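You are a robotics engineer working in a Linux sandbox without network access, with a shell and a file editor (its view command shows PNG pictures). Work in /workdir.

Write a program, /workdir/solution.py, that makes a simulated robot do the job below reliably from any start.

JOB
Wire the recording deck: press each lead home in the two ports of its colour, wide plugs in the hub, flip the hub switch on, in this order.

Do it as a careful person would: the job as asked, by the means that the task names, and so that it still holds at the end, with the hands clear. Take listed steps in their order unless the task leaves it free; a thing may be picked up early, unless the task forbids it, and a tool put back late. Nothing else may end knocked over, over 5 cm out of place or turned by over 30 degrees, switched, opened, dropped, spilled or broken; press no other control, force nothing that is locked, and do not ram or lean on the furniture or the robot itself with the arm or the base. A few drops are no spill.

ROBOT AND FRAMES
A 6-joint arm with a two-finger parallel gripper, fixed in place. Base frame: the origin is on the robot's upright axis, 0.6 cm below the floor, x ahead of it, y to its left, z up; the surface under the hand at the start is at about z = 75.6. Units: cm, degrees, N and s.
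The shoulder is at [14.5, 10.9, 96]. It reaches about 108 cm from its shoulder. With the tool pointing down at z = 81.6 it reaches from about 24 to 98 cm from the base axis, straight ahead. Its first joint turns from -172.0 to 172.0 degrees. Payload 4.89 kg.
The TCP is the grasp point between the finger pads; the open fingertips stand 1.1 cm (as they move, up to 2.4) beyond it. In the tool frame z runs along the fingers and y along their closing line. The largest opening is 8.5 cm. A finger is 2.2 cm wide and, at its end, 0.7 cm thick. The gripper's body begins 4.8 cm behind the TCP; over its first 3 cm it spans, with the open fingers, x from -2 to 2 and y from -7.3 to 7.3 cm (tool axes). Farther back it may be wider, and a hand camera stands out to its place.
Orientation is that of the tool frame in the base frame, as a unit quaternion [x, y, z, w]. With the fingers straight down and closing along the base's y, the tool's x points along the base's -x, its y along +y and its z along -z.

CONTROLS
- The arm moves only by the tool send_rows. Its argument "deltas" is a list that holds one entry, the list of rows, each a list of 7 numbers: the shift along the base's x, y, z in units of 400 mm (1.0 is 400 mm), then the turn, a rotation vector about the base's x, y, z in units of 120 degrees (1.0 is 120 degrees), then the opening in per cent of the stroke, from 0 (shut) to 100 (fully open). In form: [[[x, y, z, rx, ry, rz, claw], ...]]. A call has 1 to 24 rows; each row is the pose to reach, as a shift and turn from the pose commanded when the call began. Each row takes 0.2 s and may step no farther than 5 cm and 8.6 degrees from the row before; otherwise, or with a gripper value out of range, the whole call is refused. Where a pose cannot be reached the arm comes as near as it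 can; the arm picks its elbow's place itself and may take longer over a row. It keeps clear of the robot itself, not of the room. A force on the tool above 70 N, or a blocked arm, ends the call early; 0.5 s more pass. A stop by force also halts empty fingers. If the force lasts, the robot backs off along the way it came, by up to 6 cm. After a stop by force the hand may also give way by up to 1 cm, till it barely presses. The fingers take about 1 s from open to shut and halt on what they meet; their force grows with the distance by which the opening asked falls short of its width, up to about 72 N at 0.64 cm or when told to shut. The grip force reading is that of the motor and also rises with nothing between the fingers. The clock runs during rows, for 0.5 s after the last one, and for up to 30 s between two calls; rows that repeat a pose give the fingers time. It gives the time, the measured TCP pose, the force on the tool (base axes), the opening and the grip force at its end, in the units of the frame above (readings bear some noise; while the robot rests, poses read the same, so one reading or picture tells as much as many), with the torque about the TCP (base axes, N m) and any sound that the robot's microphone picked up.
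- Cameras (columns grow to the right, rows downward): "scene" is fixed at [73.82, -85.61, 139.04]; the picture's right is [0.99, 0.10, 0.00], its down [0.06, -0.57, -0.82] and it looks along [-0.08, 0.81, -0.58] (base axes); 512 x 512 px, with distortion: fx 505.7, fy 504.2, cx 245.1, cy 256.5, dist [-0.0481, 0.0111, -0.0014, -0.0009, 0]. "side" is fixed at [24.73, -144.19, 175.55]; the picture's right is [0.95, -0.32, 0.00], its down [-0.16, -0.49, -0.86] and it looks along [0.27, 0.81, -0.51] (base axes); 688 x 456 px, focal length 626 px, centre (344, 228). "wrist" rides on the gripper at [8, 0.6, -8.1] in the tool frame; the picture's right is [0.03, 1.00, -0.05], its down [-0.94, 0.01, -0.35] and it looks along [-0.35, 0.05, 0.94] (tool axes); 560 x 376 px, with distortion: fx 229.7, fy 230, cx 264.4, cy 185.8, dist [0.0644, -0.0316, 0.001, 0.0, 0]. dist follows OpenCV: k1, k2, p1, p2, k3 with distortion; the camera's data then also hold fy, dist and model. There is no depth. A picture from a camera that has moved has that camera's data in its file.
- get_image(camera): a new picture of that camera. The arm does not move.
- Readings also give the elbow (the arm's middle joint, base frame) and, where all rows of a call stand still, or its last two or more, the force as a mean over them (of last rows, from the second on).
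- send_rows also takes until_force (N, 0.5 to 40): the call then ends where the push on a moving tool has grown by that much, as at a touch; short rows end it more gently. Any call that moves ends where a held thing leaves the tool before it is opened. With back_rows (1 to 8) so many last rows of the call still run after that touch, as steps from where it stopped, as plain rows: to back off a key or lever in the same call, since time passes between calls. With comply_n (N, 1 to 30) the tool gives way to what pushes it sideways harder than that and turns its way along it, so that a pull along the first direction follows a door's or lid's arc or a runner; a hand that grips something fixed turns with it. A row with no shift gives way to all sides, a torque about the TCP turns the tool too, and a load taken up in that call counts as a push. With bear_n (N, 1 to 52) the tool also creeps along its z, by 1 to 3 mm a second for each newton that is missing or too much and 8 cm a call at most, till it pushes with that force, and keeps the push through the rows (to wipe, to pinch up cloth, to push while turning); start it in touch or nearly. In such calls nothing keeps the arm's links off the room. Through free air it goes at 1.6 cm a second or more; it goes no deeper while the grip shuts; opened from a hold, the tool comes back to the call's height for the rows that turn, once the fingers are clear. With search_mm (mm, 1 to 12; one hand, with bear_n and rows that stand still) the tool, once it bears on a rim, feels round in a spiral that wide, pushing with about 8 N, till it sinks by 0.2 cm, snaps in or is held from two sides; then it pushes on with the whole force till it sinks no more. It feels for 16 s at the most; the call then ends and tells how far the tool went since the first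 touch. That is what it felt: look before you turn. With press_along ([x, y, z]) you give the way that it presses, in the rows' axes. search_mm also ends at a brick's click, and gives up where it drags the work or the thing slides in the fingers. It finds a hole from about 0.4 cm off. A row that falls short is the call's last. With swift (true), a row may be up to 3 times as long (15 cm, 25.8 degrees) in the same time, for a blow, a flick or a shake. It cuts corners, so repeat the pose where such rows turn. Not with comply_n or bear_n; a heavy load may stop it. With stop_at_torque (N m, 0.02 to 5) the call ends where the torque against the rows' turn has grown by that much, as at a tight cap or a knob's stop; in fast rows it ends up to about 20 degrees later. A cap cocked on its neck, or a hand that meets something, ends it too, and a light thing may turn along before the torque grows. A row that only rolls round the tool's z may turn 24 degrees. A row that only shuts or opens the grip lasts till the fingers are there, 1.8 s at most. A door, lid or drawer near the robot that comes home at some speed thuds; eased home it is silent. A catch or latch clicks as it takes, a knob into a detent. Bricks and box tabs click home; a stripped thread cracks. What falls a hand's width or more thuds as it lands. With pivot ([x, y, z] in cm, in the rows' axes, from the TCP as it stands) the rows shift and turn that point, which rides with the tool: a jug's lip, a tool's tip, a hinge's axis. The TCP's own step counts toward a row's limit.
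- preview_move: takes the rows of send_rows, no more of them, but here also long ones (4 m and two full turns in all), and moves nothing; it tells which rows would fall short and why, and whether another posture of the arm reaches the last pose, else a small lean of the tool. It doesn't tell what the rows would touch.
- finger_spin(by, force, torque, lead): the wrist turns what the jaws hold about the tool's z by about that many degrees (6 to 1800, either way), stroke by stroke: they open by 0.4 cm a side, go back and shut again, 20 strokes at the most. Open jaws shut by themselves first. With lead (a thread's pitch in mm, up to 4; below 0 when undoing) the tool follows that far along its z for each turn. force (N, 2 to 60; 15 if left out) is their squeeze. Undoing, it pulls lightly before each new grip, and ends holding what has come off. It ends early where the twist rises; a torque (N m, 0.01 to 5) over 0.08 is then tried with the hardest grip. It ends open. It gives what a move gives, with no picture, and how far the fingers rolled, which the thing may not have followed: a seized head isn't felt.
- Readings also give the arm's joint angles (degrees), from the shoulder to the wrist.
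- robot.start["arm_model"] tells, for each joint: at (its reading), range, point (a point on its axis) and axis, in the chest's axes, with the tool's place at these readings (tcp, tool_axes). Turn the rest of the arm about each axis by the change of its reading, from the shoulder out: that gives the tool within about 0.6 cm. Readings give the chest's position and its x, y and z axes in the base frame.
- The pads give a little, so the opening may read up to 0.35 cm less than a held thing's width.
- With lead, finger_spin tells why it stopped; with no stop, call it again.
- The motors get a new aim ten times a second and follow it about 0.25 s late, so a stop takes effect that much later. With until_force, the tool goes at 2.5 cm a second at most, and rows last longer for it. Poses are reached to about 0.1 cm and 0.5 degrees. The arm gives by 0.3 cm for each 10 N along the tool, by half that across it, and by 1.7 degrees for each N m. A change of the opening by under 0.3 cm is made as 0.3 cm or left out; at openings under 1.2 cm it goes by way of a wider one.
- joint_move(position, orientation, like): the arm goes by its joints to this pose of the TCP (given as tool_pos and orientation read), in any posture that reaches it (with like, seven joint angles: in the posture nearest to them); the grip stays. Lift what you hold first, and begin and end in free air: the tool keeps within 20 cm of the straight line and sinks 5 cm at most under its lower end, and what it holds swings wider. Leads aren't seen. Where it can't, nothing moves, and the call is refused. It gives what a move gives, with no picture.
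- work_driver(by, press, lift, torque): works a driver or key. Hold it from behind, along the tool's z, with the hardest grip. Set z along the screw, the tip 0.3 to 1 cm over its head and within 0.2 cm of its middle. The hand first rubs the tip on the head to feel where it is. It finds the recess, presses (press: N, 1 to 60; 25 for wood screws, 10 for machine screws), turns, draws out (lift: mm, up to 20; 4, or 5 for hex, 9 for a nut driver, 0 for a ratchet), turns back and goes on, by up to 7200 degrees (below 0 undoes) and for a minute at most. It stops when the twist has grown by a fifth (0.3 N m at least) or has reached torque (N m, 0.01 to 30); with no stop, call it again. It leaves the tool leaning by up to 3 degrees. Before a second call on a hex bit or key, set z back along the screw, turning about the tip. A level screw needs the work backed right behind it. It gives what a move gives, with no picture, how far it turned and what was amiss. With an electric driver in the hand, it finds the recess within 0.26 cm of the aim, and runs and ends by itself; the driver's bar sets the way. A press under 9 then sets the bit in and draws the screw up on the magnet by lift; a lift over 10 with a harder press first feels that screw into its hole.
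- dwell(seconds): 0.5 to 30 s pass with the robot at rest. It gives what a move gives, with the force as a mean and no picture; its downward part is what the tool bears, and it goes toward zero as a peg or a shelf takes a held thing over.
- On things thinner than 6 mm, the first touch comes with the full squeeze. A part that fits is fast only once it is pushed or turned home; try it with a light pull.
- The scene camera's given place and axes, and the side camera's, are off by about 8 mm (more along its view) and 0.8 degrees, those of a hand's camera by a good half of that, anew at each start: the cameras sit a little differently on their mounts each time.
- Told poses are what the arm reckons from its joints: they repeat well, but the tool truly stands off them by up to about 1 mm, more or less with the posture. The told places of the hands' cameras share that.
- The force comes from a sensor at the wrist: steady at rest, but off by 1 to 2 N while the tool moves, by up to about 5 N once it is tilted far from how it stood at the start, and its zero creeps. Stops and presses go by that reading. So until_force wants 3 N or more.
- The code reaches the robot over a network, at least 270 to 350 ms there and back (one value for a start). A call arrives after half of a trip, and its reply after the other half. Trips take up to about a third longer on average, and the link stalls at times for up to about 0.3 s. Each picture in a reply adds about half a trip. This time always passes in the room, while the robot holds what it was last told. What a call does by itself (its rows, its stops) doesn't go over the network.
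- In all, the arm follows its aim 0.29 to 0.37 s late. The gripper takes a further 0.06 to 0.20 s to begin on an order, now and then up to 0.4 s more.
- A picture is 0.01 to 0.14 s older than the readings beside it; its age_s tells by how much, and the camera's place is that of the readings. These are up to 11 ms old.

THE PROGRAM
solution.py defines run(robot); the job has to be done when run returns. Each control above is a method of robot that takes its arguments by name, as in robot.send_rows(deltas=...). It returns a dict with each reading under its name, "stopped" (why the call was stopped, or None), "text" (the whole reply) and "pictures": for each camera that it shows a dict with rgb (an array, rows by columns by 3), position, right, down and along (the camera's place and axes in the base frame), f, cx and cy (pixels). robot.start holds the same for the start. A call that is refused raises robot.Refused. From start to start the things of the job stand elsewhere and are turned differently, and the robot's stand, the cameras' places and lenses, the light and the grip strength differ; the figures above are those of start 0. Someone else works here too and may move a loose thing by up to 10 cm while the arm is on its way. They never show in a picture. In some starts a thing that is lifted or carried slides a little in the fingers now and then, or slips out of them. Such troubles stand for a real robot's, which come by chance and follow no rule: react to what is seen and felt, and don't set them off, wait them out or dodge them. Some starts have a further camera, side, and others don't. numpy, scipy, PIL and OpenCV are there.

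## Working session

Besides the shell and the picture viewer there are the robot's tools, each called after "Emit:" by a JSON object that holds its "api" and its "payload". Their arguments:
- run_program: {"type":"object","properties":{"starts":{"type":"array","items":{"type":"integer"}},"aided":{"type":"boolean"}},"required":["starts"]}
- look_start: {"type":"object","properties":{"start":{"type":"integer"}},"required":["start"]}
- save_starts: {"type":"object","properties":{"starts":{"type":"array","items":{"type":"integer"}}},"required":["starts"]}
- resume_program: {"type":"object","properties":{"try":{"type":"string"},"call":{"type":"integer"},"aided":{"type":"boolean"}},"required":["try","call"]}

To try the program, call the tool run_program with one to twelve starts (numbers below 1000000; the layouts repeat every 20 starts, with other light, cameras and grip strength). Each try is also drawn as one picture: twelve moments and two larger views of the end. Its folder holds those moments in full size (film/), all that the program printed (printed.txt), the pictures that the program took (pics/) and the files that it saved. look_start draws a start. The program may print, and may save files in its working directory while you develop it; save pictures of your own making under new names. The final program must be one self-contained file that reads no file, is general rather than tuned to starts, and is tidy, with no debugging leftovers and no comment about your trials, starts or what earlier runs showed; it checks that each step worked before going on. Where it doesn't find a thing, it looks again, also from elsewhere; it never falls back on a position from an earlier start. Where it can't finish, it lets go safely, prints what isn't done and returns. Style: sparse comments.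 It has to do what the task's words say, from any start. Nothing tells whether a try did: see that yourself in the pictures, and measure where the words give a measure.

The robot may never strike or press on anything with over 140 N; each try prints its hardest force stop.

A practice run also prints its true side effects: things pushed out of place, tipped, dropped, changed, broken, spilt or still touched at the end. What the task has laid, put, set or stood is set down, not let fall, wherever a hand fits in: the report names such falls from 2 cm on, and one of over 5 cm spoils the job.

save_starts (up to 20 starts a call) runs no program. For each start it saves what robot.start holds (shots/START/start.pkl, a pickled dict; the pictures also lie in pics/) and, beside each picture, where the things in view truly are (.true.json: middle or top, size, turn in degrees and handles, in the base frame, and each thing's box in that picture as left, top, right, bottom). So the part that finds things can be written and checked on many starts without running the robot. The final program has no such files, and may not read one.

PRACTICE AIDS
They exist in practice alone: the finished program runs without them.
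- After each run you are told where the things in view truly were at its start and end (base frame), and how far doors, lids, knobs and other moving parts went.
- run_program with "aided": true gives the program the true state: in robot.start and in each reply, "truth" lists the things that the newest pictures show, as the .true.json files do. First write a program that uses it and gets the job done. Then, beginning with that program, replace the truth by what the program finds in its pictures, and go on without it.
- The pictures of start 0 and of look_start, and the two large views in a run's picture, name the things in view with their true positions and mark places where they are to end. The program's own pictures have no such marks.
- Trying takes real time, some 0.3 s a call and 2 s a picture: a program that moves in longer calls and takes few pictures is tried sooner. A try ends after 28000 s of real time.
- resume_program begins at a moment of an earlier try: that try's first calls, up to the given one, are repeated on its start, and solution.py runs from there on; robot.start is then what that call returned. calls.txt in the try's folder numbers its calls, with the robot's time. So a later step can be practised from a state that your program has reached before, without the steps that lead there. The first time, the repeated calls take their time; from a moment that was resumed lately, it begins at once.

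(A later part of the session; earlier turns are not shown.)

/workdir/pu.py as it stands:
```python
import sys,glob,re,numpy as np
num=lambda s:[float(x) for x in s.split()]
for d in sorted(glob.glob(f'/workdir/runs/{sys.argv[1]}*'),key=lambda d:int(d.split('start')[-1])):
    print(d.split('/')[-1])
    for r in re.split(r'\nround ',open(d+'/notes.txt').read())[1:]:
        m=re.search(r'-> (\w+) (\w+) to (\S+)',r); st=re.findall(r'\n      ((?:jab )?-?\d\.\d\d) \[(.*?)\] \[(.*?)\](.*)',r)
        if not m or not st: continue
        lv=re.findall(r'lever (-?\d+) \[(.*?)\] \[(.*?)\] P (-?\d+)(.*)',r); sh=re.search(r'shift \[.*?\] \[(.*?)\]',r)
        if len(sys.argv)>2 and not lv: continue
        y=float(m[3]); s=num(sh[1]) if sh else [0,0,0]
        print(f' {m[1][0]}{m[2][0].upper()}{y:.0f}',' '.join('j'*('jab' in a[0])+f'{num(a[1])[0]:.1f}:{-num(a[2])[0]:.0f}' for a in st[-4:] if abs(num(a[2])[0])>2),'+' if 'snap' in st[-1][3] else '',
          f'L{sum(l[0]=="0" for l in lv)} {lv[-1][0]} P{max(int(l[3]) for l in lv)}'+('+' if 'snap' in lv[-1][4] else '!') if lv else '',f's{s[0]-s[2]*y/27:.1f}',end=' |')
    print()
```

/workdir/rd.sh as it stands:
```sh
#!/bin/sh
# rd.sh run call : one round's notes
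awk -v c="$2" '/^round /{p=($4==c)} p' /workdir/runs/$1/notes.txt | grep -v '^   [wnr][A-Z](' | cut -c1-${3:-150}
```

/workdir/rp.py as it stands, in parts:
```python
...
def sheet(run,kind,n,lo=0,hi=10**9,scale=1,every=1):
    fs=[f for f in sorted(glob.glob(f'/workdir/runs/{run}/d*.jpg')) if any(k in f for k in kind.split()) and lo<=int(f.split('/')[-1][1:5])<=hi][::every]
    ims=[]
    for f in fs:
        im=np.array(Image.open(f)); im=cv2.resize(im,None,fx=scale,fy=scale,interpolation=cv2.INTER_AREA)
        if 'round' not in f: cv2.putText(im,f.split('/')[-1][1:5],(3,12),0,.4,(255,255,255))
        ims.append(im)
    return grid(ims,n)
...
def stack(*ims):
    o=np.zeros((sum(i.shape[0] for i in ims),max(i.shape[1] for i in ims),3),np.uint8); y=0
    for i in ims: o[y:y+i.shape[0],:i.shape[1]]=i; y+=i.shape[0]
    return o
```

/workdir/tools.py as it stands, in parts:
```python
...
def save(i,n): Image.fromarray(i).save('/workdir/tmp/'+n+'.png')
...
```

Emit:
{"api": "run_program", "payload": {"starts": [0,1,3,4,7,14,15,16], "aided": true}}

```text
start 0: the program ran to its end; ended at 1899 s after 890 calls; force stops 0; side effects: none; picture: runs/026_start0/film.png
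truly, at the start (base frame, cm): red lead middle [72.9, -19.7, 77.0]; wide red plug middle [82.7, -25.2, 77.2], turned -99.0 degrees; narrow red plug middle [78.8, -27.9, 77.2], turned -125.0 degrees; yellow lead middle [81.9, 14.6, 77.0]; wide yellow plug middle [90.8, 8.2, 77.2], turned -145.0 degrees; narrow yellow plug middle [88.7, 6.3, 77.2], turned -133.0 degrees; green lead middle [64.1, -41.5, 77.1]; wide green plug middle [71.7, -41.0, 77.2], turned -112.0 degrees; narrow green plug middle [75.8, -40.3, 77.3], turned -117.0 degrees; white lead middle [75.3, -12.3, 77.1]; wide white plug middle [85.7, -14.2, 77.2], turned -57.0 degrees; narrow white plug middle [85.0, -9.7, 77.2], turned -80.0 degrees; orange lead middle [69.0, -27.1, 77.1]; round orange plug middle [80.0, -30.7, 77.3], turned -110.0 degrees; round orange plug middle [77.8, -33.3, 77.3], turned -108.0 degrees; blue lead middle [73.6, -2.6, 77.0]
truly, at the end (base frame, cm): red lead middle [80.5, -1.7, 78.7]; wide red plug middle [86.0, -15.9, 79.2], turned 76.0 degrees; narrow red plug middle [91.7, 9.2, 79.2], turned 78.0 degrees; yellow lead middle [79.1, -1.6, 78.3]; wide yellow plug middle [86.8, -12.6, 79.2], turned 76.0 degrees; narrow yellow plug middle [90.3, 2.9, 79.2], turned 78.0 degrees; green lead middle [78.4, -2.5, 78.0]; wide green plug middle [87.6, -9.3, 79.1], turned 77.0 degrees; narrow green plug middle [88.8, -3.4, 79.2], turned 77.0 degrees; white lead middle [72.6, -26.1, 78.0]; wide white plug middle [83.7, -25.9, 79.2], turned 77.0 degrees; narrow white plug middle [82.2, -26.0, 80.1], turned 91.0 degrees; orange lead middle [65.7, -40.9, 77.4]; round orange plug middle [77.6, -40.2, 77.3], turned -93.0 degrees; round orange plug middle [75.0, -47.7, 78.4],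 turned -108.0 degrees; blue lead middle [63.5, -40.7, 77.1]
Not done: a round blue plug is not in its port.
Not done: a round orange plug is not in its port.
Not done: a narrow white plug is not in its port.
Not done: a round orange plug is not in its port.
Not done: a round blue plug is not in its port.
Not done: the hub is not switched on.

start 1: the program ran to its end; ended at 2701 s after 1309 calls; force stops 0; side effects: none; picture: runs/026_start1/film.png
truly, at the start (base frame, cm): red lead middle [60.0, -14.6, 75.7]; wide red plug middle [71.0, -14.4, 75.9], turned -97.0 degrees; narrow red plug middle [70.4, -18.6, 75.9], turned -97.0 degrees; yellow lead middle [65.3, 18.4, 75.7]; wide yellow plug middle [76.2, 17.3, 75.9], turned -106.0 degrees; narrow yellow plug middle [75.3, 14.5, 75.9], turned -118.0 degrees; green lead middle [60.8, -29.7, 76.0]; wide green plug middle [71.4, -36.1, 75.9], turned -121.0 degrees; narrow green plug middle [64.3, -39.4, 75.9], turned -137.0 degrees; white lead middle [64.3, -5.4, 75.7]; wide white plug middle [75.2, -5.2, 75.9], turned -111.0 degrees; narrow white plug middle [74.2, -11.2, 75.9], turned -123.0 degrees; orange lead middle [58.6, -25.1, 75.7]; round orange plug middle [71.3, -23.5, 76.0], turned -90.0 degrees; round orange plug middle [67.5, -29.7, 76.0], turned -99.0 degrees; blue lead middle [64.7, 0.5, 75.8]
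truly, at the end (base frame, cm): red lead middle [70.7, 2.5, 77.3]; wide red plug middle [78.4, -10.4, 77.8], turned 80.0 degrees; narrow red plug middle [80.6, 14.8, 77.8], turned 97.0 degrees; yellow lead middle [69.3, 1.8, 76.9]; wide yellow plug middle [78.7, -7.1, 77.8], turned 82.0 degrees; narrow yellow plug middle [80.1, 8.5, 77.8], turned 89.0 degrees; green lead middle [68.7, 0.7, 76.5]; wide green plug middle [79.1, -3.8, 77.8], turned 84.0 degrees; narrow green plug middle [79.5, 2.2, 77.8], turned 84.0 degrees; white lead middle [66.4, -23.8, 76.6]; wide white plug middle [77.4, -20.7, 77.8], turned -95.0 degrees; narrow white plug middle [76.7, -26.7, 77.8], turned -95.0 degrees; orange lead middle [66.7, -24.1, 76.7]; round orange plug middle [78.0, -17.4, 77.9], turned -95.0 degrees; round orange plug middle [76.5, -32.7, 77.9], turned -96.0 degrees; blue lead middle [68.2, -25.7, 77.2]

start 3: the program ran to its end; ended at 1660 s after 782 calls; force stops 0; side effects: none; picture: runs/026_start3/film.png
truly, at the start (base frame, cm): red lead middle [41.6, 45.8, 75.5]; wide red plug middle [47.0, 55.7, 75.7], turned -45.0 degrees; narrow red plug middle [49.9, 52.7, 75.7], turned -44.0 degrees; yellow lead middle [19.1, 74.0, 75.4]; wide yellow plug middle [29.5, 78.1, 75.7], turned -112.0 degrees; narrow yellow plug middle [29.8, 71.0, 75.7], turned -100.0 degrees; green lead middle [57.9, 30.9, 75.5]; wide green plug middle [58.2, 41.0, 75.7], turned -36.0 degrees; narrow green plug middle [65.9, 40.3, 75.7], turned -11.0 degrees; white lead middle [36.1, 54.5, 75.7]; wide white plug middle [44.8, 62.7, 75.8], turned -18.0 degrees; narrow white plug middle [42.5, 59.8, 75.7], turned -36.0 degrees; orange lead middle [47.5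, 40.2, 75.5]; round orange plug middle [53.4, 50.8, 75.8], turned -39.0 degrees; round orange plug middle [58.4, 43.8, 75.8], turned -65.0 degrees; blue lead middle [30.3, 62.2, 75.5]
truly, at the end (base frame, cm): red lead middle [32.4, 65.5, 77.1]; wide red plug middle [47.5, 62.8, 77.7], turned 134.0 degrees; narrow red plug middle [29.3, 80.6, 77.6], turned 145.0 degrees; yellow lead middle [31.3, 64.8, 76.7]; wide yellow plug middle [45.1, 65.2, 77.6], turned 135.0 degrees; narrow yellow plug middle [33.8, 76.2, 77.6], turned 137.0 degrees; green lead middle [33.6, 61.5, 76.5]; wide green plug middle [42.7, 67.5, 77.6], turned 137.0 degrees; narrow green plug middle [38.3, 71.7, 77.6], turned 134.0 degrees; white lead middle [49.3, 46.0, 76.3]; wide white plug middle [54.8, 55.6, 77.6], turned -44.0 degrees; narrow white plug middle [59.0, 51.3, 77.6], turned -45.0 degrees; orange lead middle [50.1, 46.1, 76.4]; round orange plug middle [52.6, 58.2, 77.7], turned -45.0 degrees; round orange plug middle [63.4, 47.3, 77.7], turned -45.0 degrees; blue lead middle [52.8, 45.3, 76.7]

start 4: the program ran to its end; ended at 2592 s after 1281 calls; force stops 0; side effects: none; picture: runs/026_start4/film.png
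truly, at the start (base frame, cm): red lead middle [60.5, 23.1, 77.1]; wide red plug middle [67.6, 33.0, 77.4], turned -44.0 degrees; narrow red plug middle [72.4, 20.9, 77.4], turned -92.0 degrees; yellow lead middle [51.7, 52.3, 77.1]; wide yellow plug middle [63.0, 55.3, 77.4], turned -79.0 degrees; narrow yellow plug middle [61.7, 52.1, 77.4], turned -73.0 degrees; green lead middle [60.6, 9.2, 77.4]; wide green plug middle [71.6, 6.8, 77.4], turned -119.0 degrees; narrow green plug middle [68.8, 1.6, 77.4], turned -124.0 degrees; white lead middle [55.8, 33.6, 77.1]; wide white plug middle [64.1, 39.0, 77.4], turned -77.0 degrees; narrow white plug middle [67.6, 35.9, 77.4], turned -72.0 degrees; orange lead middle [60.2, 11.5, 77.2]; round orange plug middle [69.5, 14.7, 77.5], turned -85.0 degrees; round orange plug middle [72.2, 13.5, 77.5], turned -75.0 degrees; blue lead middle [53.1, 45.6, 77.2]
truly, at the end (base frame, cm): red lead middle [51.2, 52.7, 77.2]; wide red plug middle [62.2, 53.4, 77.4], turned 110.0 degrees; narrow red plug middle [60.4, 59.4, 77.4], turned 113.0 degrees; yellow lead middle [60.5, 40.4, 78.5]; wide yellow plug middle [72.4, 36.0, 79.3], turned 103.0 degrees; narrow yellow plug middle [68.3, 51.0, 79.3], turned 113.0 degrees; green lead middle [60.2, 39.9, 78.2]; wide green plug middle [71.6, 39.2, 79.3], turned 105.0 degrees; narrow green plug middle [69.8, 45.1, 79.3], turned 102.0 degrees; white lead middle [66.1, 17.1, 77.9]; wide white plug middle [75.7, 22.8, 79.3], turned -77.0 degrees; narrow white plug middle [77.1, 16.9, 79.3], turned -75.0 degrees; orange lead middle [68.1, 15.9, 78.2]; round orange plug middle [78.9, 11.2, 79.3], turned 104.0 degrees; round orange plug middle [75.2, 26.1, 79.3], turned 104.0 degrees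; blue lead middle [66.6, 11.6, 77.9]
Not done: a round blue plug is not in its port.
Not done: a wide red plug is not in its port.
Not done: a narrow red plug is not in its port.
Not done: the hub is not switched on.

start 7: the program ran to its end; ended at 1792 s after 868 calls; force stops 0; side effects: none; picture: runs/026_start7/film.png
truly, at the start (base frame, cm): red lead middle [63.4, 5.6, 76.1]; wide red plug middle [75.0, 4.0, 76.1], turned -107.0 degrees; narrow red plug middle [72.7, 2.2, 76.1], turned -85.0 degrees; yellow lead middle [64.3, 35.6, 75.9]; wide yellow plug middle [73.7, 33.1, 76.1], turned -147.0 degrees; narrow yellow plug middle [73.6, 28.7, 76.1], turned -126.0 degrees; green lead middle [58.6, -19.6, 75.9]; wide green plug middle [69.3, -15.7, 76.1], turned -90.0 degrees; narrow green plug middle [68.4, -22.0, 76.1], turned -46.0 degrees; white lead middle [62.9, 10.0, 76.0]; wide white plug middle [73.9, 13.0, 76.1], turned -73.0 degrees; narrow white plug middle [73.2, 10.4, 76.1], turned -89.0 degrees; orange lead middle [59.4, -4.4, 75.9]; round orange plug middle [70.9, -3.1, 76.2], turned -100.0 degrees; round orange plug middle [68.8, -9.4, 76.2], turned -138.0 degrees; blue lead middle [64.9, 17.5, 75.9]
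truly, at the end (base frame, cm): red lead middle [61.3, 3.3, 76.1]; wide red plug middle [73.9, 0.7, 76.1], turned 100.0 degrees; narrow red plug middle [69.3, 11.2, 76.1], turned 102.0 degrees; yellow lead middle [68.8, 20.8, 76.6]; wide yellow plug middle [77.3, 12.7, 78.1], turned -91.0 degrees; narrow yellow plug middle [76.3, 28.4, 77.9], turned -86.0 degrees; green lead middle [74.2, 25.3, 77.4]; wide green plug middle [77.2, 16.0, 78.1], turned -89.0 degrees; narrow green plug middle [76.8, 22.0, 78.1], turned -90.0 degrees; white lead middle [67.2, -3.8, 77.4]; wide white plug middle [77.9, -1.1, 78.1], turned -84.0 degrees; narrow white plug middle [77.9, -6.8, 78.1], turned -95.0 degrees; orange lead middle [64.1, -17.6, 76.0]; round orange plug middle [74.2, -13.6, 76.2], turned -91.0 degrees; round orange plug middle [75.5, -19.4, 76.2], turned -113.0 degrees; blue lead middle [62.6, -19.2, 76.0]
Not done: a round blue plug is not in its port.
Not done: a round orange plug is not in its port.
Not done: a round orange plug is not in its port.
Not done: a round blue plug is not in its port.
Not done: a wide red plug is not in its port.
Not done: a narrow red plug is not in its port.
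Not done: the hub is not switched on.

start 14: the program ran to its end; ended at 1943 s after 937 calls; force stops 0; side effects: none; picture: runs/026_start14/film.png
truly, at the start (base frame, cm): red lead middle [68.8, 10.3, 75.9]; wide red plug middle [79.6, 4.6, 76.1], turned -135.0 degrees; narrow red plug middle [75.8, 5.7, 76.1], turned -88.0 degrees; yellow lead middle [63.1, 38.0, 75.9]; wide yellow plug middle [74.6, 38.1, 76.1], turned -104.0 degrees; narrow yellow plug middle [73.1, 35.6, 76.1], turned -85.0 degrees; green lead middle [66.6, -13.0, 75.9]; wide green plug middle [77.3, -10.0, 76.1], turned -85.0 degrees; narrow green plug middle [77.6, -14.2, 76.1], turned -85.0 degrees; white lead middle [67.0, 19.7, 75.9]; wide white plug middle [77.8, 21.1, 76.1], turned -58.0 degrees; narrow white plug middle [77.0, 16.0, 76.1], turned -99.0 degrees; orange lead middle [62.8, -8.7, 76.0]; round orange plug middle [70.0, -0.6, 76.2], turned -65.0 degrees; round orange plug middle [74.9, -7.2, 76.2], turned -95.0 degrees; blue lead middle [64.7, 26.4, 76.0]
truly, at the end (base frame, cm): red lead middle [68.2, 23.3, 76.7]; wide red plug middle [80.4, 15.9, 78.0], turned 96.0 degrees; narrow red plug middle [72.9, 37.8, 76.1], turned 149.0 degrees; yellow lead middle [69.0, 26.0, 77.3]; wide yellow plug middle [80.0, 19.3, 78.0], turned 95.0 degrees; narrow yellow plug middle [78.3, 35.0, 78.0], turned 98.0 degrees; green lead middle [68.7, 23.8, 76.9]; wide green plug middle [79.7, 22.7, 78.0], turned 96.0 degrees; narrow green plug middle [79.0, 28.6, 78.0], turned 96.0 degrees; white lead middle [71.0, 3.0, 76.7]; wide white plug middle [81.4, 5.7, 78.0], turned -84.0 degrees; narrow white plug middle [81.8, -0.2, 78.0], turned -84.0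 degrees; orange lead middle [71.5, 1.3, 77.3]; round orange plug middle [82.7, -6.2, 78.0], turned 95.0 degrees; round orange plug middle [81.3, 9.1, 78.0], turned 96.0 degrees; blue lead middle [70.3, -15.0, 75.9]
Not done: a round blue plug is not in its port.
Not done: a round blue plug is not in its port.
Not done: a narrow red plug is not in its port.
Not done: the hub is not switched on.

start 15: the program ran to its end; ended at 2016 s after 957 calls; force stops 0; side effects: none; picture: runs/026_start15/film.png
truly, at the start (base frame, cm): red lead middle [61.1, -0.4, 76.6]; wide red plug middle [72.3, 0.9, 76.7], turned -90.0 degrees; narrow red plug middle [71.4, -2.6, 76.7], turned -110.0 degrees; yellow lead middle [57.8, 20.6, 76.5]; wide yellow plug middle [66.4, 27.0, 76.7], turned -77.0 degrees; narrow yellow plug middle [69.2, 22.1, 76.7], turned -58.0 degrees; green lead middle [58.1, -27.5, 76.6]; wide green plug middle [67.4, -23.0, 76.7], turned -44.0 degrees; narrow green plug middle [68.4, -25.9, 76.7], turned -83.0 degrees; white lead middle [60.5, 3.2, 76.5]; wide white plug middle [71.0, 6.3, 76.7], turned -81.0 degrees; narrow white plug middle [68.9, 9.5, 76.7], turned -62.0 degrees; orange lead middle [58.5, -15.1, 76.5]; round orange plug middle [68.8, -8.3, 76.8], turned -66.0 degrees; round orange plug middle [69.2, -14.4, 76.8], turned -68.0 degrees; blue lead middle [58.4, 13.2, 76.5]
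truly, at the end (base frame, cm): red lead middle [63.9, 14.0, 77.8]; wide red plug middle [74.2, 2.4, 78.6], turned 96.0 degrees; narrow red plug middle [70.6, 27.8, 78.6], turned 102.0 degrees; yellow lead middle [62.5, 12.0, 77.8]; wide yellow plug middle [73.8, 5.8, 78.6], turned 96.0 degrees; narrow yellow plug middle [71.5, 21.4, 78.6], turned 99.0 degrees; green lead middle [62.4, 9.6, 77.3]; wide green plug middle [73.3, 9.1, 78.6], turned 98.0 degrees; narrow green plug middle [72.4, 15.0, 78.6], turned 98.0 degrees; white lead middle [65.6, -12.5, 77.3]; wide white plug middle [75.6, -7.8, 78.6], turned -82.0 degrees; narrow white plug middle [76.3, -13.7, 78.6], turned -82.0 degrees; orange lead middle [65.7, -12.9, 77.3]; round orange plug middle [75.4, -4.4, 78.6], turned -82.0 degrees; round orange plug middle [76.9, -19.7, 78.5], turned -84.0 degrees; blue lead middle [67.8, -14.8, 77.7]

start 16: the program ran to its end; ended at 1763 s after 881 calls; force stops 0; side effects: none; picture: runs/026_start16/film.png
truly, at the start (base frame, cm): red lead middle [39.1, 55.3, 75.9]; wide red plug middle [46.6, 61.6, 76.1], turned -95.0 degrees; narrow red plug middle [50.3, 57.2, 76.1], turned -88.0 degrees; yellow lead middle [24.7, 65.6, 75.9]; wide yellow plug middle [30.8, 75.4, 76.1], turned -24.0 degrees; narrow yellow plug middle [33.3, 71.3, 76.1], turned -37.0 degrees; green lead middle [62.9, 30.6, 75.7]; wide green plug middle [63.5, 42.0, 76.1], turned -23.0 degrees; narrow green plug middle [68.4, 39.7, 76.1], turned 8.0 degrees; white lead middle [34.8, 52.8, 75.9]; wide white plug middle [40.9, 62.0, 76.1], turned -42.0 degrees; narrow white plug middle [44.0, 59.1, 76.1], turned -42.0 degrees; orange lead middle [51.7, 38.6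, 75.9]; round orange plug middle [57.4, 49.6, 76.2], turned -23.0 degrees; round orange plug middle [60.2, 44.2, 76.2], turned -30.0 degrees; blue lead middle [25.6, 59.9, 75.9]
truly, at the end (base frame, cm): red lead middle [32.2, 64.0, 77.3]; wide red plug middle [47.7, 61.7, 78.0], turned 137.0 degrees; narrow red plug middle [28.4, 78.6, 78.0], turned 140.0 degrees; yellow lead middle [32.9, 61.2, 76.8]; wide yellow plug middle [45.2, 63.9, 78.0], turned 137.0 degrees; narrow yellow plug middle [33.3, 74.3, 78.0], turned 139.0 degrees; green lead middle [33.9, 59.5, 77.3]; wide green plug middle [42.7, 66.2, 78.0], turned 138.0 degrees; narrow green plug middle [38.1, 70.1, 78.0], turned 138.0 degrees; white lead middle [50.1, 45.1, 76.8]; wide white plug middle [55.4, 54.9, 78.0], turned -42.0 degrees; narrow white plug middle [59.8, 50.8, 78.0], turned -42.0 degrees; orange lead middle [54.2, 39.0, 76.3]; round orange plug middle [64.5, 47.0, 78.0], turned -42.0 degrees; round orange plug middle [57.4, 44.8, 76.3], turned -7.0 degrees; blue lead middle [58.0, 30.6, 75.9]
Not done: a round blue plug is not in its port.
Not done: a round orange plug is not in its port.
Not done: a round blue plug is not in its port.
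Not done: the hub is not switched on.
```

```bash
cd /workdir && python sm.py 026 && python pu.py 026
```

```text
026_start0 45:mG22 76:mB-27 107:mO-27 138:mW-22f 166:mG12!shut 189:mG12!shut 212:mG12!shut 235:mG12f nG+J wG+J 331:mY17f 360:wYb2.3> nY+J wY+J 454:mR-0f wR+J nRP+J 554:nW!landed 576:nW2.0P!landed 601:mW-10 632:tW 658:wW1.2P!landed 683:wW2.3P!landed 705:mW-10 736:nWb2.6> wW+J 797:tW!shut 821:tW!shut 844:tW!shut 867:tW!shut 890:end  one: a round blue plug is not in its port.
Not done: the hub is not switched on.
026_start1 45:mG21f 74:mB-27 105:mO-26 136:mW-16 wG+J 201:nG0.9!shut nG+J 258:mY21f wY+J nY+J 354:mR6f wR+J 419:nRL!shut 500:nRL!shut nR1.4+L 639:wWL!shut nW+J 753:wWL!shut 837:wW0.7L!shut wW1.9+JS 960:rOb2.6> rO+J rO+J 1057:rB!landed rB+J 1113:rBS!shut 1164:rBc3.0> rB+L 1253:dB 1274:dB 1295:end  
026_start3 45:mG26f 74:mB-27 105:mO-27 136:mW-16 167:mG12 nG+J wG+J 265:mY21!shut 288:mY21f wY+J nY+J 384:mR0f nR+L wR+J wW+J nW+J 562:rOb2.3> rO+J rO+L rB+J rBP+J 768:end  
026_start4 45:mG26f 74:mB-27 105:mR-27f 134:mW-16 165:mG12 196:nGL!shut wG+J nG+L wW+J nW+J 424:mO-1 455:mY22f wY+J nY+L 566:mR26 rOP+L 660:dB rO+J 716:rBL!shut rB+L 843:rBP!landed 868:rB1.7P!shut 895:rB1.1P>!shut 926:rB1.4PL!shut 1011:rBb2.0> 1038:rBP!landed 1063:rB2.0P!landed 1088:rB1.8PL!shut 1175:dB 1197:rBL!shut 1281:end  one: a narrow red plug is not in its port.
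Not done: the hub is not switched on.
026_start7 45:mG24!shut 68:mG25!shut 91:mG24!shut 114:mG24!shut 137:mG24!shut 160:mG24!shut 183:mG24!shut 206:mG24!shut 229:mG25!shut 252:mG24!shut 275:mB-27 306:mO-27 337:mW-12!shut 360:nGTHUD#!shut wG1.1P+J nG+J 458:nWb2.7> nW+J wW+J 552:mY24!shut 575:mY23!shut 598:mY22!shut 621:mY22 wYP+J nY1.6+L 740:mR-0!shut 763:mR-0!shut 786:mR0G 812:mR-0G 838:mR-2f 868:end  one: a narrow red plug is not in its port.
Not done: the hub is not switched on.
026_start14 45:mG26f 74:mO26 106:mB-27 137:mO-27!shut 160:mO-27 191:mW-16 222:mG12 nG+J wG+J 320:mY23f wY+J nY+J 416:nR!shut wW+J nW+J 527:rOb3.0> rO+J 589:rO!landed 611:rO1.5!landed 633:rO2.5P!landed 658:rO2.4!landed 680:rO1.5!landed 702:rOb2.8!landed 724:rO2.7P!landed 749:rO3.1!landed 772:rO2.7!landed 794:rOb3.4!landed 816:rOb3.7> rO+L wR+J 937:end  one: a narrow red plug is not in its port.
Not done: the hub is not switched on.
026_start15 45:mG20f 73:mB-27 104:mO-27 135:mW-16f 163:mW-24f wG+J nG+J 257:mW-11 288:mR-10f 318:mY20f nY+J wYP+J nR+J wR+J 484:mW-12 wW+J nW+J 583:rOb2.3> rO+J 646:rOSL!shut 709:rO1.1P>!shut 740:rOL 816:aGL rB+J rB+J 943:end  
026_start16 45:mG26f 74:mB-27 105:mO-27 136:mW-15 167:mR-4f 196:mG12 nG+J wG+J 294:mY22f wY+J nY+J nR+J wR+J wW+J nW+J rO+J 559:rO1.7!landed 581:rO2.0!landed 603:rO2.8!landed 625:tO!landed 646:rO2.9!landed 670:rOb3.1!landed 694:rO!close 713:rOb4.3!shut 738:rO1.9!landed 760:rO1.9#!shut 786:rO1.3!landed 808:rO2.3!landed 830:rO3.3!landed 852:rOb3.4> 881:end  one: a round blue plug is not in its port.
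Not done: the hub is not switched on.
026_start0
 nG14 -0.4:6 j0.2:5 +  s0.0 | wG8 -0.7:5 -0.4:9 +  s0.0 | nY21 -0.5:5 j0.1:5 +  s0.0 | wY5 -0.6:4 -0.5:8 +  s0.0 | wR2 -0.6:4 -0.4:9 j0.1:2 +  s0.0 | nR28 -0.4:6 j0.2:2 +  s0.0 | wW-8 -0.6:2 -0.3:9 +  s0.0 |
026_start1
 wG8 -0.6:6 -0.5:10 j0.1:5 +  s0.0 | nG14 -0.4:9 j0.1:3 +  s0.0 | wY5 -0.6:5 -0.5:10 j0.1:3 +  s0.0 | nY21 -0.5:7 j0.1:4 +  s0.0 | wR2 -0.6:6 -0.5:10 j0.0:3 +  s0.0 | nR28 -0.4:5 0.3:7  L3 -15 P42! s0.7 | nR28 -0.7:3 -0.5:7 0.2:7  L3 -15 P39! s0.5 | nR28 -0.5:7 0.1:7  L2 -3 P42+ s0.6 | wW-8 -0.5:11 j-0.1:7 -0.0:14 0.3:13  L3 -9 P21! s0.5 | nW-14 -0.7:3 -0.5:8 j0.1:6 +  s0.0 | wW-8 -0.4:10 j-0.0:4 0.1:13  L3 -15 P19! s0.3 | wW-8 -0.4:12 j0.1:4 0.1:12  L3 -12 P14! s0.3 | wW-8 -1.1:8 -0.9:14 -0.2:7 j0.2:4 +  s0.0 | rO-5 -0.8:5 -0.5:6 +  s0.0 | rO-20 -1.0:2 -0.6:5 -0.5:7 j0.2:3 +  s0.0 | rB-2 -0.6:3 -0.3:8 j0.2:3 +  s0.0 | rB-27 -0.3:12 0.2:5   s1.1 | rB-27 -0.6:4 -0.4:9 j-0.1:6 0.1:10  L2 -9 P39+ s0.6 |
026_start3
 nG14 -0.4:5 +  s0.0 | wG8 -0.6:5 -0.4:10 j0.1:3 +  s0.2 | wY5 -0.6:6 -0.4:11 j-0.0:6 +  s0.0 | nY21 -0.5:5 j0.2:3 +  s0.0 | nR28 -0.4:3 -0.2:8 j0.5:-3 0.5:6  L1 -6 P11+ s0.7 | wR2 -0.7:5 -0.4:8 j0.0:4 +  s0.0 | wW-8 -0.6:4 -0.5:10 j0.1:3 +  s0.0 | nW-14 -0.5:5 j0.1:4 +  s0.0 | rO-5 -0.8:4 -0.5:4 j0.1:5 +  s0.0 | rO-20 -0.8:4 -0.4:5 0.3:9  L2 -3 P12+ s0.7 | rB-27 -0.6:2 -0.3:7 +  s0.3 | rB-2 -0.6:5 -0.4:10 j0.1:3 +  s-0.2 |
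026_start4
 nG14 -0.5:7 0.2:6  L3 -9 P4! s0.8 | wG8 -0.7:5 -0.4:10 +  s0.0 | nG14 -0.4:6 j0.3:-3 0.3:6  L1 -9 P13+ s0.8 | wW-8 -0.7:4 -0.5:9 +  s0.0 | nW-14 -0.4:3 -0.2:8 +  s0.4 | wY5 -0.6:6 -0.3:9 +  s0.2 | nY21 -0.7:2 -0.4:7 j0.3:-3 0.3:6  L1 -9 P11+ s0.8 | rO-20 -0.7:3 -0.5:8 0.2:6  L2 -3 P19+ s0.8 | rO-5 -1.1:3 -0.7:3 -0.5:9 j0.1:2 +  s0.0 | rB-27 -0.6:5 0.3:3  L3 -9 P7! s1.1 | rB-27 -0.7:6 -0.4:7 j0.3:-2 0.3:6  L1 -9 P14+ s0.9 | rB-2 -0.7:5 -0.5:8 0.2:6  L3 -9 P22! s0.8 | rB-2 -0.6:6 -0.4:10 0.3:5  L3 -15 P14! s1.1 | rB-2 -0.6:3 -0.4:8 0.2:5  L3 -15 P17! s0.8 |
026_start7
 wG8 -0.6:5 -0.4:10 j0.0:4 +  s0.0 | nG14 -0.4:5 +  s0.3 | nW-14 -0.4:4 j0.2:3 +  s0.0 | wW-8 -0.6:5 -0.4:10 j0.1:4 +  s0.0 | wY5 -0.6:5 -0.4:10 j0.1:2 +  s0.0 | nY21 -0.4:4 -0.2:10 0.4:8  L1 -9 P35+ s0.7 |
026_start14
 nG14 -0.5:6 j0.0:2 +  s0.0 | wG8 -0.6:6 -0.5:9 j0.0:6 +  s0.0 | wY5 -0.6:5 -0.4:10 j0.0:5 +  s0.0 | nY21 -0.5:8 j0.1:2 +  s0.0 | nR28 -0.4:3 -0.2:9 0.4:9   s0.7 | wW-8 -0.6:7 -0.4:11 j0.1:6 +  s0.0 | nW-14 -0.5:5 j0.1:3 +  s0.0 | rO-5 -1.1:3 -0.9:7 -0.5:7 j0.1:2 +  s0.0 | rO-20 -0.7:3 -0.5:8 j0.1:2 0.2:11  L2 -9 P30+ s0.8 | wR2 -0.6:4 -0.5:9 j0.1:3 +  s0.0 |
026_start15
 wG8 -0.6:4 -0.4:8 j0.1:3 +  s0.0 | nG14 -0.4:5 j0.1:11 +  s0.0 | nY21 -0.4:4 j0.1:10 +  s0.0 | wY5 -0.6:4 -0.3:8 j0.1:7 +  s0.0 | nR27 -0.4:3 -0.2:8 j0.2:7 +  s0.0 | wR2 -0.5:4 j0.1:3 +  s0.0 | wW-8 -0.6:4 -0.3:7 j0.1:8 +  s0.0 | nW-14 -0.4:4 j0.1:7 +  s0.0 | rO-5 -0.8:3 -0.4:3 -0.1:5 j0.2:13 +  s0.0 | rO-20 -0.7:16 -0.5:20 j0.0:2 0.1:14  L1 -9 P2! s1.0 | rO-20 -1.0:13 -0.4:7 0.1:11  L3 -9 P36! s0.2 | rB-27 -0.5:3 -0.3:5 j0.2:7 +  s0.0 | rB-2 -0.3:6 j0.2:4 +  s0.0 |
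026_start16
 nG14 -0.5:8 j-0.0:5 +  s0.0 | wG8 -0.7:6 -0.5:13 j-0.0:5 +  s0.0 | wY5 -0.7:6 -0.5:11 j-0.1:8 +  s0.0 | nY21 -0.5:7 +  s0.0 | nR28 -0.5:4 j0.1:4 +  s0.0 | wR2 -0.7:3 -0.5:8 +  s0.0 | wW-8 -0.7:5 -0.5:11 j0.0:3 +  s0.0 | nW-14 -0.5:5 j0.1:5 +  s0.0 | rO-20 -0.8:6 -0.5:6 j0.1:3 +  s0.0 |
```

```bash
cd /workdir && for s in 0 1 3 4 7 14 15 16; do echo -n "$s: "; grep -A2 "pinch" runs/026_start$s/notes.txt | grep "shut" | awk '{printf "%s/%s ", $2,$3}'; echo; echo -n "   up: "; grep "   up " runs/026_start$s/notes.txt | awk '{printf "%s ", $2}'; echo; done; ./rd.sh 026_start7 45; ./rd.sh 026_start7 68; for s in 0 7; do echo -n "018 $s: "; grep -A2 "pinch" runs/018_start$s/notes.txt | grep "shut" | awk '{printf "%s/%s ", $2,$3}'; echo; done
```

```text
0: 0.2/71.5 0.24/72.3 0.24/71.9 0.2/72.0 0.12/72.4 0.08/71.9 0.04/71.7 0.16/71.9 0.16/71.9 0.24/72.0 0.24/72.0 0.16/72.2 0.24/71.4 0.08/71.7 0.08/71.8 0.08/72.0 0.08/65.8 
   up: 0.2 0.24 0.24 0.2 0.2 0.16 0.2 0.24 0.24 
1: 0.24/27.9 0.28/27.8 0.28/27.4 0.28/28.0 0.24/27.9 0.28/28.0 
   up: 0.24 0.28 0.28 0.28 0.24 0.28 
3: 0.25/71.6 0.25/71.5 0.25/71.6 0.25/71.7 0.25/71.7 0.08/71.8 0.17/71.8 0.25/71.7 
   up: 0.17 0.2 0.2 0.17 0.25 0.17 0.17 
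4: 0.29/28.7 0.29/28.4 0.29/29.1 0.29/28.6 0.29/28.4 0.21/28.9 0.25/28.9 0.29/29.0 
   up: 0.29 0.29 0.29 0.29 0.29 0.21 0.25 0.29 
7: 0.0/84.0 0.0/86.8 0.0/86.7 0.0/75.6 0.0/85.2 0.0/87.9 0.0/81.4 0.04/96.5 0.04/96.6 0.0/85.0 0.2/96.7 0.2/96.7 0.0/68.7 0.08/96.6 0.04/96.6 0.12/97.2 0.16/96.5 0.04/96.4 0.0/91.2 0.24/96.3 0.28/96.5 0.24/96.7 
   up: 0.08 0.2 0.16 0.2 
14: 0.24/58.3 0.2/57.7 0.16/57.9 0.0/46.4 0.24/57.6 0.24/57.4 0.2/57.7 0.24/58.4 
   up: 0.24 0.2 0.16 0.24 0.2 0.16 0.24 
15: 0.27/28.9 0.27/25.2 0.31/29.2 0.47/28.7 0.47/27.5 0.27/28.8 0.31/25.2 0.27/28.8 0.27/28.5 
   up: 0.27 0.27 0.27 0.51 0.47 0.27 0.27 0.27 0.27 
16: 0.2/58.7 0.24/59.0 0.24/58.5 0.24/58.8 0.24/58.9 0.24/58.9 0.24/59.3 
   up: 0.2 0.2 0.24 0.15 0.24 0.24 0.2 
round 0 call 45 t 69 seated 0 latched 0 slid 0.0
  plan 6.1 B[7,18]2>-27 G[-31,-22]2>11 O[-17,-9]2>-27 R[-6,2]2 W[3,7]2>-16 Y[20,33]2
  -> move green [-25.5  24.5]
   pinch 0.3 [-29.5 -25.2] [-29.06 -25.05   0.  ] -13 -103
   landed [-0.    0.    0.03] 
   shut 0.0 84.0 
   FAILED
  shift [0. 0. 0.] [ 0.  0. -0.] 20 20
round 1 call 68 t 117 seated 0 latched 0 slid 0.0
  plan 6.7 B[7,18]2>-27 G[-31,-21]2>27 O[-17,-9]2>-27 R[-6,2]2 W[3,7]2>-16 Y[20,33]2
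  -> move green [-25.5  25. ]
   pinch 0.4 [-29.5 -25.4] [-29.17 -25.34   0.  ] -10 80
   landed [ 0.04 -0.01  0.03] 
   shut 0.0 86.8 
   FAILED
  shift [0. 0. 0.] [ 0. -0.  0.] 20 20
018 0: 0.2/72.2 0.24/71.6 0.24/72.2 0.24/71.7 0.08/71.4 0.24/71.9 
018 7: 0.04/96.3 0.04/91.1 0.2/96.6 0.2/96.9 0.2/96.8 0.0/68.9 0.12/93.4 0.04/96.7 0.04/96.1 0.12/96.9 0.12/96.9 0.24/97.2 0.2/96.8 
```

```bash
cd /workdir && grep -n "def on_ground" -A8 src/*.py; grep -n "DECK_\w* *=\|FACE_FROM" src/b_deck.py src/e_plugs.py src/d_ports.py | head; for s in 0 3 7 14; do echo "$s: "; grep -A2 "pinch" runs/026_start$s/notes.txt | grep -v '^--' | tr -d '\n' | sed 's/   pinch/\n/g' | cut -c1-150 | sed 's/  */ /g'; echo; done
```

```text
src/e_plugs.py:26:def on_ground(points):
src/e_plugs.py-27-    """The points of the plate, or of the table beside it, that lie under these."""
src/e_plugs.py-28-    x, y, _ = np.moveaxis(points, -1, 0)
src/e_plugs.py-29-    beside = (abs(y) > DECK_SIZE[1] / 2 + 0.2) | (x < -FACE_FROM_MIDDLE - DECK_SIZE[0] / 2)
src/e_plugs.py-30-    return np.stack([x, y, -DECK_THICK * beside], -1)
src/e_plugs.py-31-
src/e_plugs.py-32-
src/e_plugs.py-33-def flat(pose):
src/e_plugs.py-34-    return Pose(on_ground(pose.p), rot("z", pose.yaw))
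src/b_deck.py:51:    return plate * Pose((FACE_FROM_MIDDLE, 0, 0))
src/e_plugs.py:29:    beside = (abs(y) > DECK_SIZE[1] / 2 + 0.2) | (x < -FACE_FROM_MIDDLE - DECK_SIZE[0] / 2)
src/e_plugs.py:54:    rim = deck_outline(1.2) - (FACE_FROM_MIDDLE, 0, DECK_THICK)
src/e_plugs.py:61:    hx, hy = DECK_SIZE[0] / 2 + FACE_FROM_MIDDLE - 1.5, DECK_SIZE[1] / 2 - 0.7
0: 

 0.3 [-23.3 -32.8] [-22.88 -32.51 0. ] 18 108 landed [0.01 0.01 0.06] shut 0.2 71.5 
 0.1 [-24.3 10. ] [-24.11 10.33 0. ] 6 96 landed [-0. -0.04 -0.01] shut 0.24 72.3 
 0.1 [-23. -10.7] [-22.79 -11.06 0. ] -15 75 landed [-0.02 -0.01 0.02] shut 0.24 71.9 
 0.1 [-20.3 1.6] [-20.09 2.04 0. ] 13 -77 landed [ 0.05 0.01 -0.01] shut 0.2 72.0 
 0.2 [-25.7 20.5] [-25.17 20.24 0. ] 14 -76 landed [-0. 0.03 -0.01] shut 0.12 72.4 
 0.4 [-25.8 20.2] [-25.33 20.21 0. ] 13 103 landed [ 0.05 0.02 -0.01] shut 0.08 71.9 
 0.5 [-25.9 20.1] [-24.54 18.59 0. ] 51 -39 landed [ 0.01 -0.04 0.02] shut 0.04 71.7 
 0.4 [-26.2 19.9] [-25.97 21.84 0. ] -11 -101 landed [ 0. -0.03 -0. ] shut 0.16 71.9 
 1.4 [-19.4 33.9] [-19.34 32.62 0. ] -1 89 landed [0.02 0.04 0.02] shut 0.16 71.9 
 0.1 [-19.5 0. ] [-19.4 -0.26 0. ] -41 -131 landed [ 0.01 -0.04 0.01] shut 0.24 72.0 
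 0.2 [-27.1 -20.6] [-26.71 -20.58 0. ] 5 95 landed [-0.03 0. 0.02] shut 0.24 72.0 
 -0.0 [-13.2 -9.6] [-13.44 -9.29 0. ] -68 22 landed [ 0.03 0.06 -0.01] shut 0.16 72.2 
 0.1 [-24.4 -16.4] [-23.99 -16.98 0. ] 20 110 landed [ 0.08 0.02 -0.02] shut 0.24 71.4 
 0.2 [-10.5 -9.5] [-11.08 -12.28 0. ] 112 -158 landed [0. 0.01 0.04] shut 0.08 71.7 
 0.2 [-10.5 -9.6] [-10.49 -9.66 0. ] 78 -12 landed [0.06 0.02 0.07] shut 0.08 71.8 
 0.3 [-10.5 -9.8] [-10.49 -12.33 0. ] 117 27 landed [ 0.02 -0.03 0.03] shut 0.08 72.0 
 0.5 [-10.6 -9.8] [ -9.61 -12.11 0. ] -59 -149 landed [-0.01 0.02 0.07] shut 0.08 65.8 

3: 

 0.2 [-22.4 -32.3] [-21.99 -32.13 0. ] 39 -51 landed [-0.05 -0.02 0.02] shut 0.25 71.6 
 0.1 [-20.7 13.7] [-20.42 13.76 0. ] -9 81 landed [0.08 0.02 0.04] shut 0.25 71.5 
 0.1 [-24. -12.9] [-23.77 -12.99 0. ] -23 67 landed [0.03 0.04 0.06] shut 0.25 71.6 
 0.1 [-21.8 6.8] [-21.61 6.55 0. ] -14 76 landed [ 0.05 -0. -0.01] shut 0.25 71.7 
 0.1 [-22.7 27.4] [-22.63 26.95 0. ] -7 83 landed [ 0.1 -0.05 -0.01] shut 0.25 71.7 
 1.8 [-18.6 34.5] [-19.19 32.42 0. ] -3 87 landed [ 0.08 -0. 0. ] shut 0.08 71.8 
 2.3 [-18.5 34.3] [-18.45 30.62 0. ] 28 118 landed [ 0.01 -0.04 -0. ] shut 0.17 71.8 
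 0.1 [-24.4 -6.8] [-24.2 -6.96 0. ] 4 -86 landed [ 0.02 -0. 0.06] shut 0.25 71.7 

7: 

 0.3 [-29.5 -25.2] [-29.06 -25.05 0. ] -13 -103 landed [-0. 0. 0.03] shut 0.0 84.0 
 0.4 [-29.5 -25.4] [-29.17 -25.34 0. ] -10 80 landed [ 0.04 -0.01 0.03] shut 0.0 86.8 
 0.4 [-29.5 -25.4] [-28.96 -26.78 0. ] 27 -63 landed [0.03 0.04 0.02] shut 0.0 86.7 
 0.6 [-29.7 -24. ] [-29.04 -23.51 0. ] -36 -126 landed [ 0.05 -0.02 -0.03] shut 0.0 75.6 
 0.6 [-30.5 -25.9] [-30.14 -26.13 0. ] 0 -90 landed [ 0.04 -0.03 0.01] shut 0.0 85.2 
 0.7 [-30.5 -25.3] [-30.09 -26.68 0. ] 11 101 landed [ 0.04 -0. -0.05] shut 0.0 87.9 
 0.5 [-30.7 -24.6] [-29.95 -23.56 0. ] -24 66 landed [-0. 0.03 -0.01] shut 0.0 81.4 
 0.7 [-30.9 -25.4] [-30.31 -24.43 0. ] -22 -112 landed [ 0.03 -0.05 0. ] shut 0.04 96.5 
 0.7 [-30.7 -24.9] [-28.94 -22.04 0. ] -60 -150 landed [ 0.01 -0. -0. ] shut 0.04 96.6 
 0.6 [-31.1 -24.3] [-30.95 -24.92 0. ] -8 82 landed [ 0.05 0.03 -0.07] shut 0.0 85.0 
 0.1 [-20.8 8.7] [-20.41 8.17 0. ] 14 104 landed [ 0.05 0.01 -0.02] shut 0.2 96.7 
 0.7 [-27.4 -9.2] [-26.63 -8.96 0. ] -42 48 landed [ 0.05 0. -0.08] shut 0.2 96.7 
 1.7 [-23.1 1.7] [-22.68 3.29 0. ] -29 61 landed [0.05 0.01 0.32] ['stopped in row 6: the force on the tool changed by as much a'] shut 0.0
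 1.7 [-21.3 31.4] [-19.8 31.02 0. ] -12 78 landed [-0.01 -0.03 -0.02] shut 0.08 96.6 
 2.1 [-21.4 31.3] [-19.8 29.41 0. ] 12 102 landed [ 0.03 0.01 -0.03] shut 0.04 96.6 
 3.2 [-21.7 31.9] [-19.14 28.46 0. ] 39 129 landed [ 0.05 -0.02 0.01] shut 0.12 97.2 
 3.6 [-21.6 31.8] [-17.35 27.14 0. ] 54 144 landed [0.07 0.04 0.08] shut 0.16 96.5 
 1.3 [-20. -12.4] [-17.6 -13.23 0. ] 100 10 landed [0.1 0.01 0.19] ['stopped in row 6: the force on the tool changed by as much a'] shut 0.0
 1.6 [-20.3 -12.6] [-20.39 -11.46 0. ] -1 -91 landed [0.07 0.04 0.31] ['stopped in row 6: the force on the tool changed by as much a'] shut 0.0
 1.6 [-20.5 -12.4] [-20.5 -11.8 0. ] 6 96 landed [-0. -0.02 -0.01] shut 0.24 96.3 
 1.4 [-20.8 -12.1] [-20.21 -13.12 0. ] 35 -55 landed [ 0.09 -0.05 0.16] ['stopped in row 6: the force on the tool changed by as much a'] shut 
 0.7 [-21.6 -12.3] [-19.14 -13.9 0. ] 72 -18 landed [0.04 0.02 0.01] shut 0.24 96.7 

14: 

 0.9 [-24.7 -25.1] [-23.62 -23.33 0. ] -51 -141 landed [0.05 0.06 0.08] shut 0.24 58.3 
 1.7 [-26.6 -28. ] [-24.23 -25.86 0. ] 120 -150 landed [-0.02 -0. 0.01] shut 0.2 57.7 
 0.1 [-22.8 14.7] [-22.57 14.86 0. ] -15 75 landed [ 0.08 -0.04 -0.04] shut 0.16 57.9 
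 3.2 [-30.4 30.3] [-28.43 28.08 0. ] 17 107 landed [-0.01 -0.04 0.02] shut 0.0 46.4 
 0.1 [-29. 27.] [-29.24 26.31 0. ] -7 83 landed [ 0.03 -0.03 -0.02] shut 0.24 57.6 
 0.1 [-21.1 9.8] [-20.88 9.76 0. ] -6 84 landed [ 0.02 -0.04 -0.01] shut 0.24 57.4 
 1.3 [-24.3 29.3] [-24.18 29.22 0. ] -26 64 landed [0.01 0.05 0.02] shut 0.2 57.7 
 0.4 [-23.1 27.7] [-22.87 26.84 0. ] 19 109 landed [ 0.06 -0.04 -0.03] shut 0.24 58.4 
```

```bash
cd /workdir && grep -n "DECK_SIZE\|DECK_THICK\|FACE_FROM_MIDDLE" src/[a-d]_*.py | head -5; python - <<'E'
from rp import *
save(stack(sheet('026_start7','round',1,40,50),sheet('026_start7','grasp',4,0,125,0.7),sheet('026_start0','grasp',4,166,255,0.7)),'a')
E
```

```text
src/a_geom.py:18:DECK_SIZE = (33.0, 63.0)
src/a_geom.py:19:DECK_THICK = 0.8
src/a_geom.py:20:FACE_FROM_MIDDLE = 10.5
src/b_deck.py:10:    hx, hy = DECK_SIZE[0] / 2, DECK_SIZE[1] / 2
src/b_deck.py:19:    tops = [sample(warmth(v), v.project(lattice(axis, axis, TABLE_Z + DECK_THICK)), np.nan)
```

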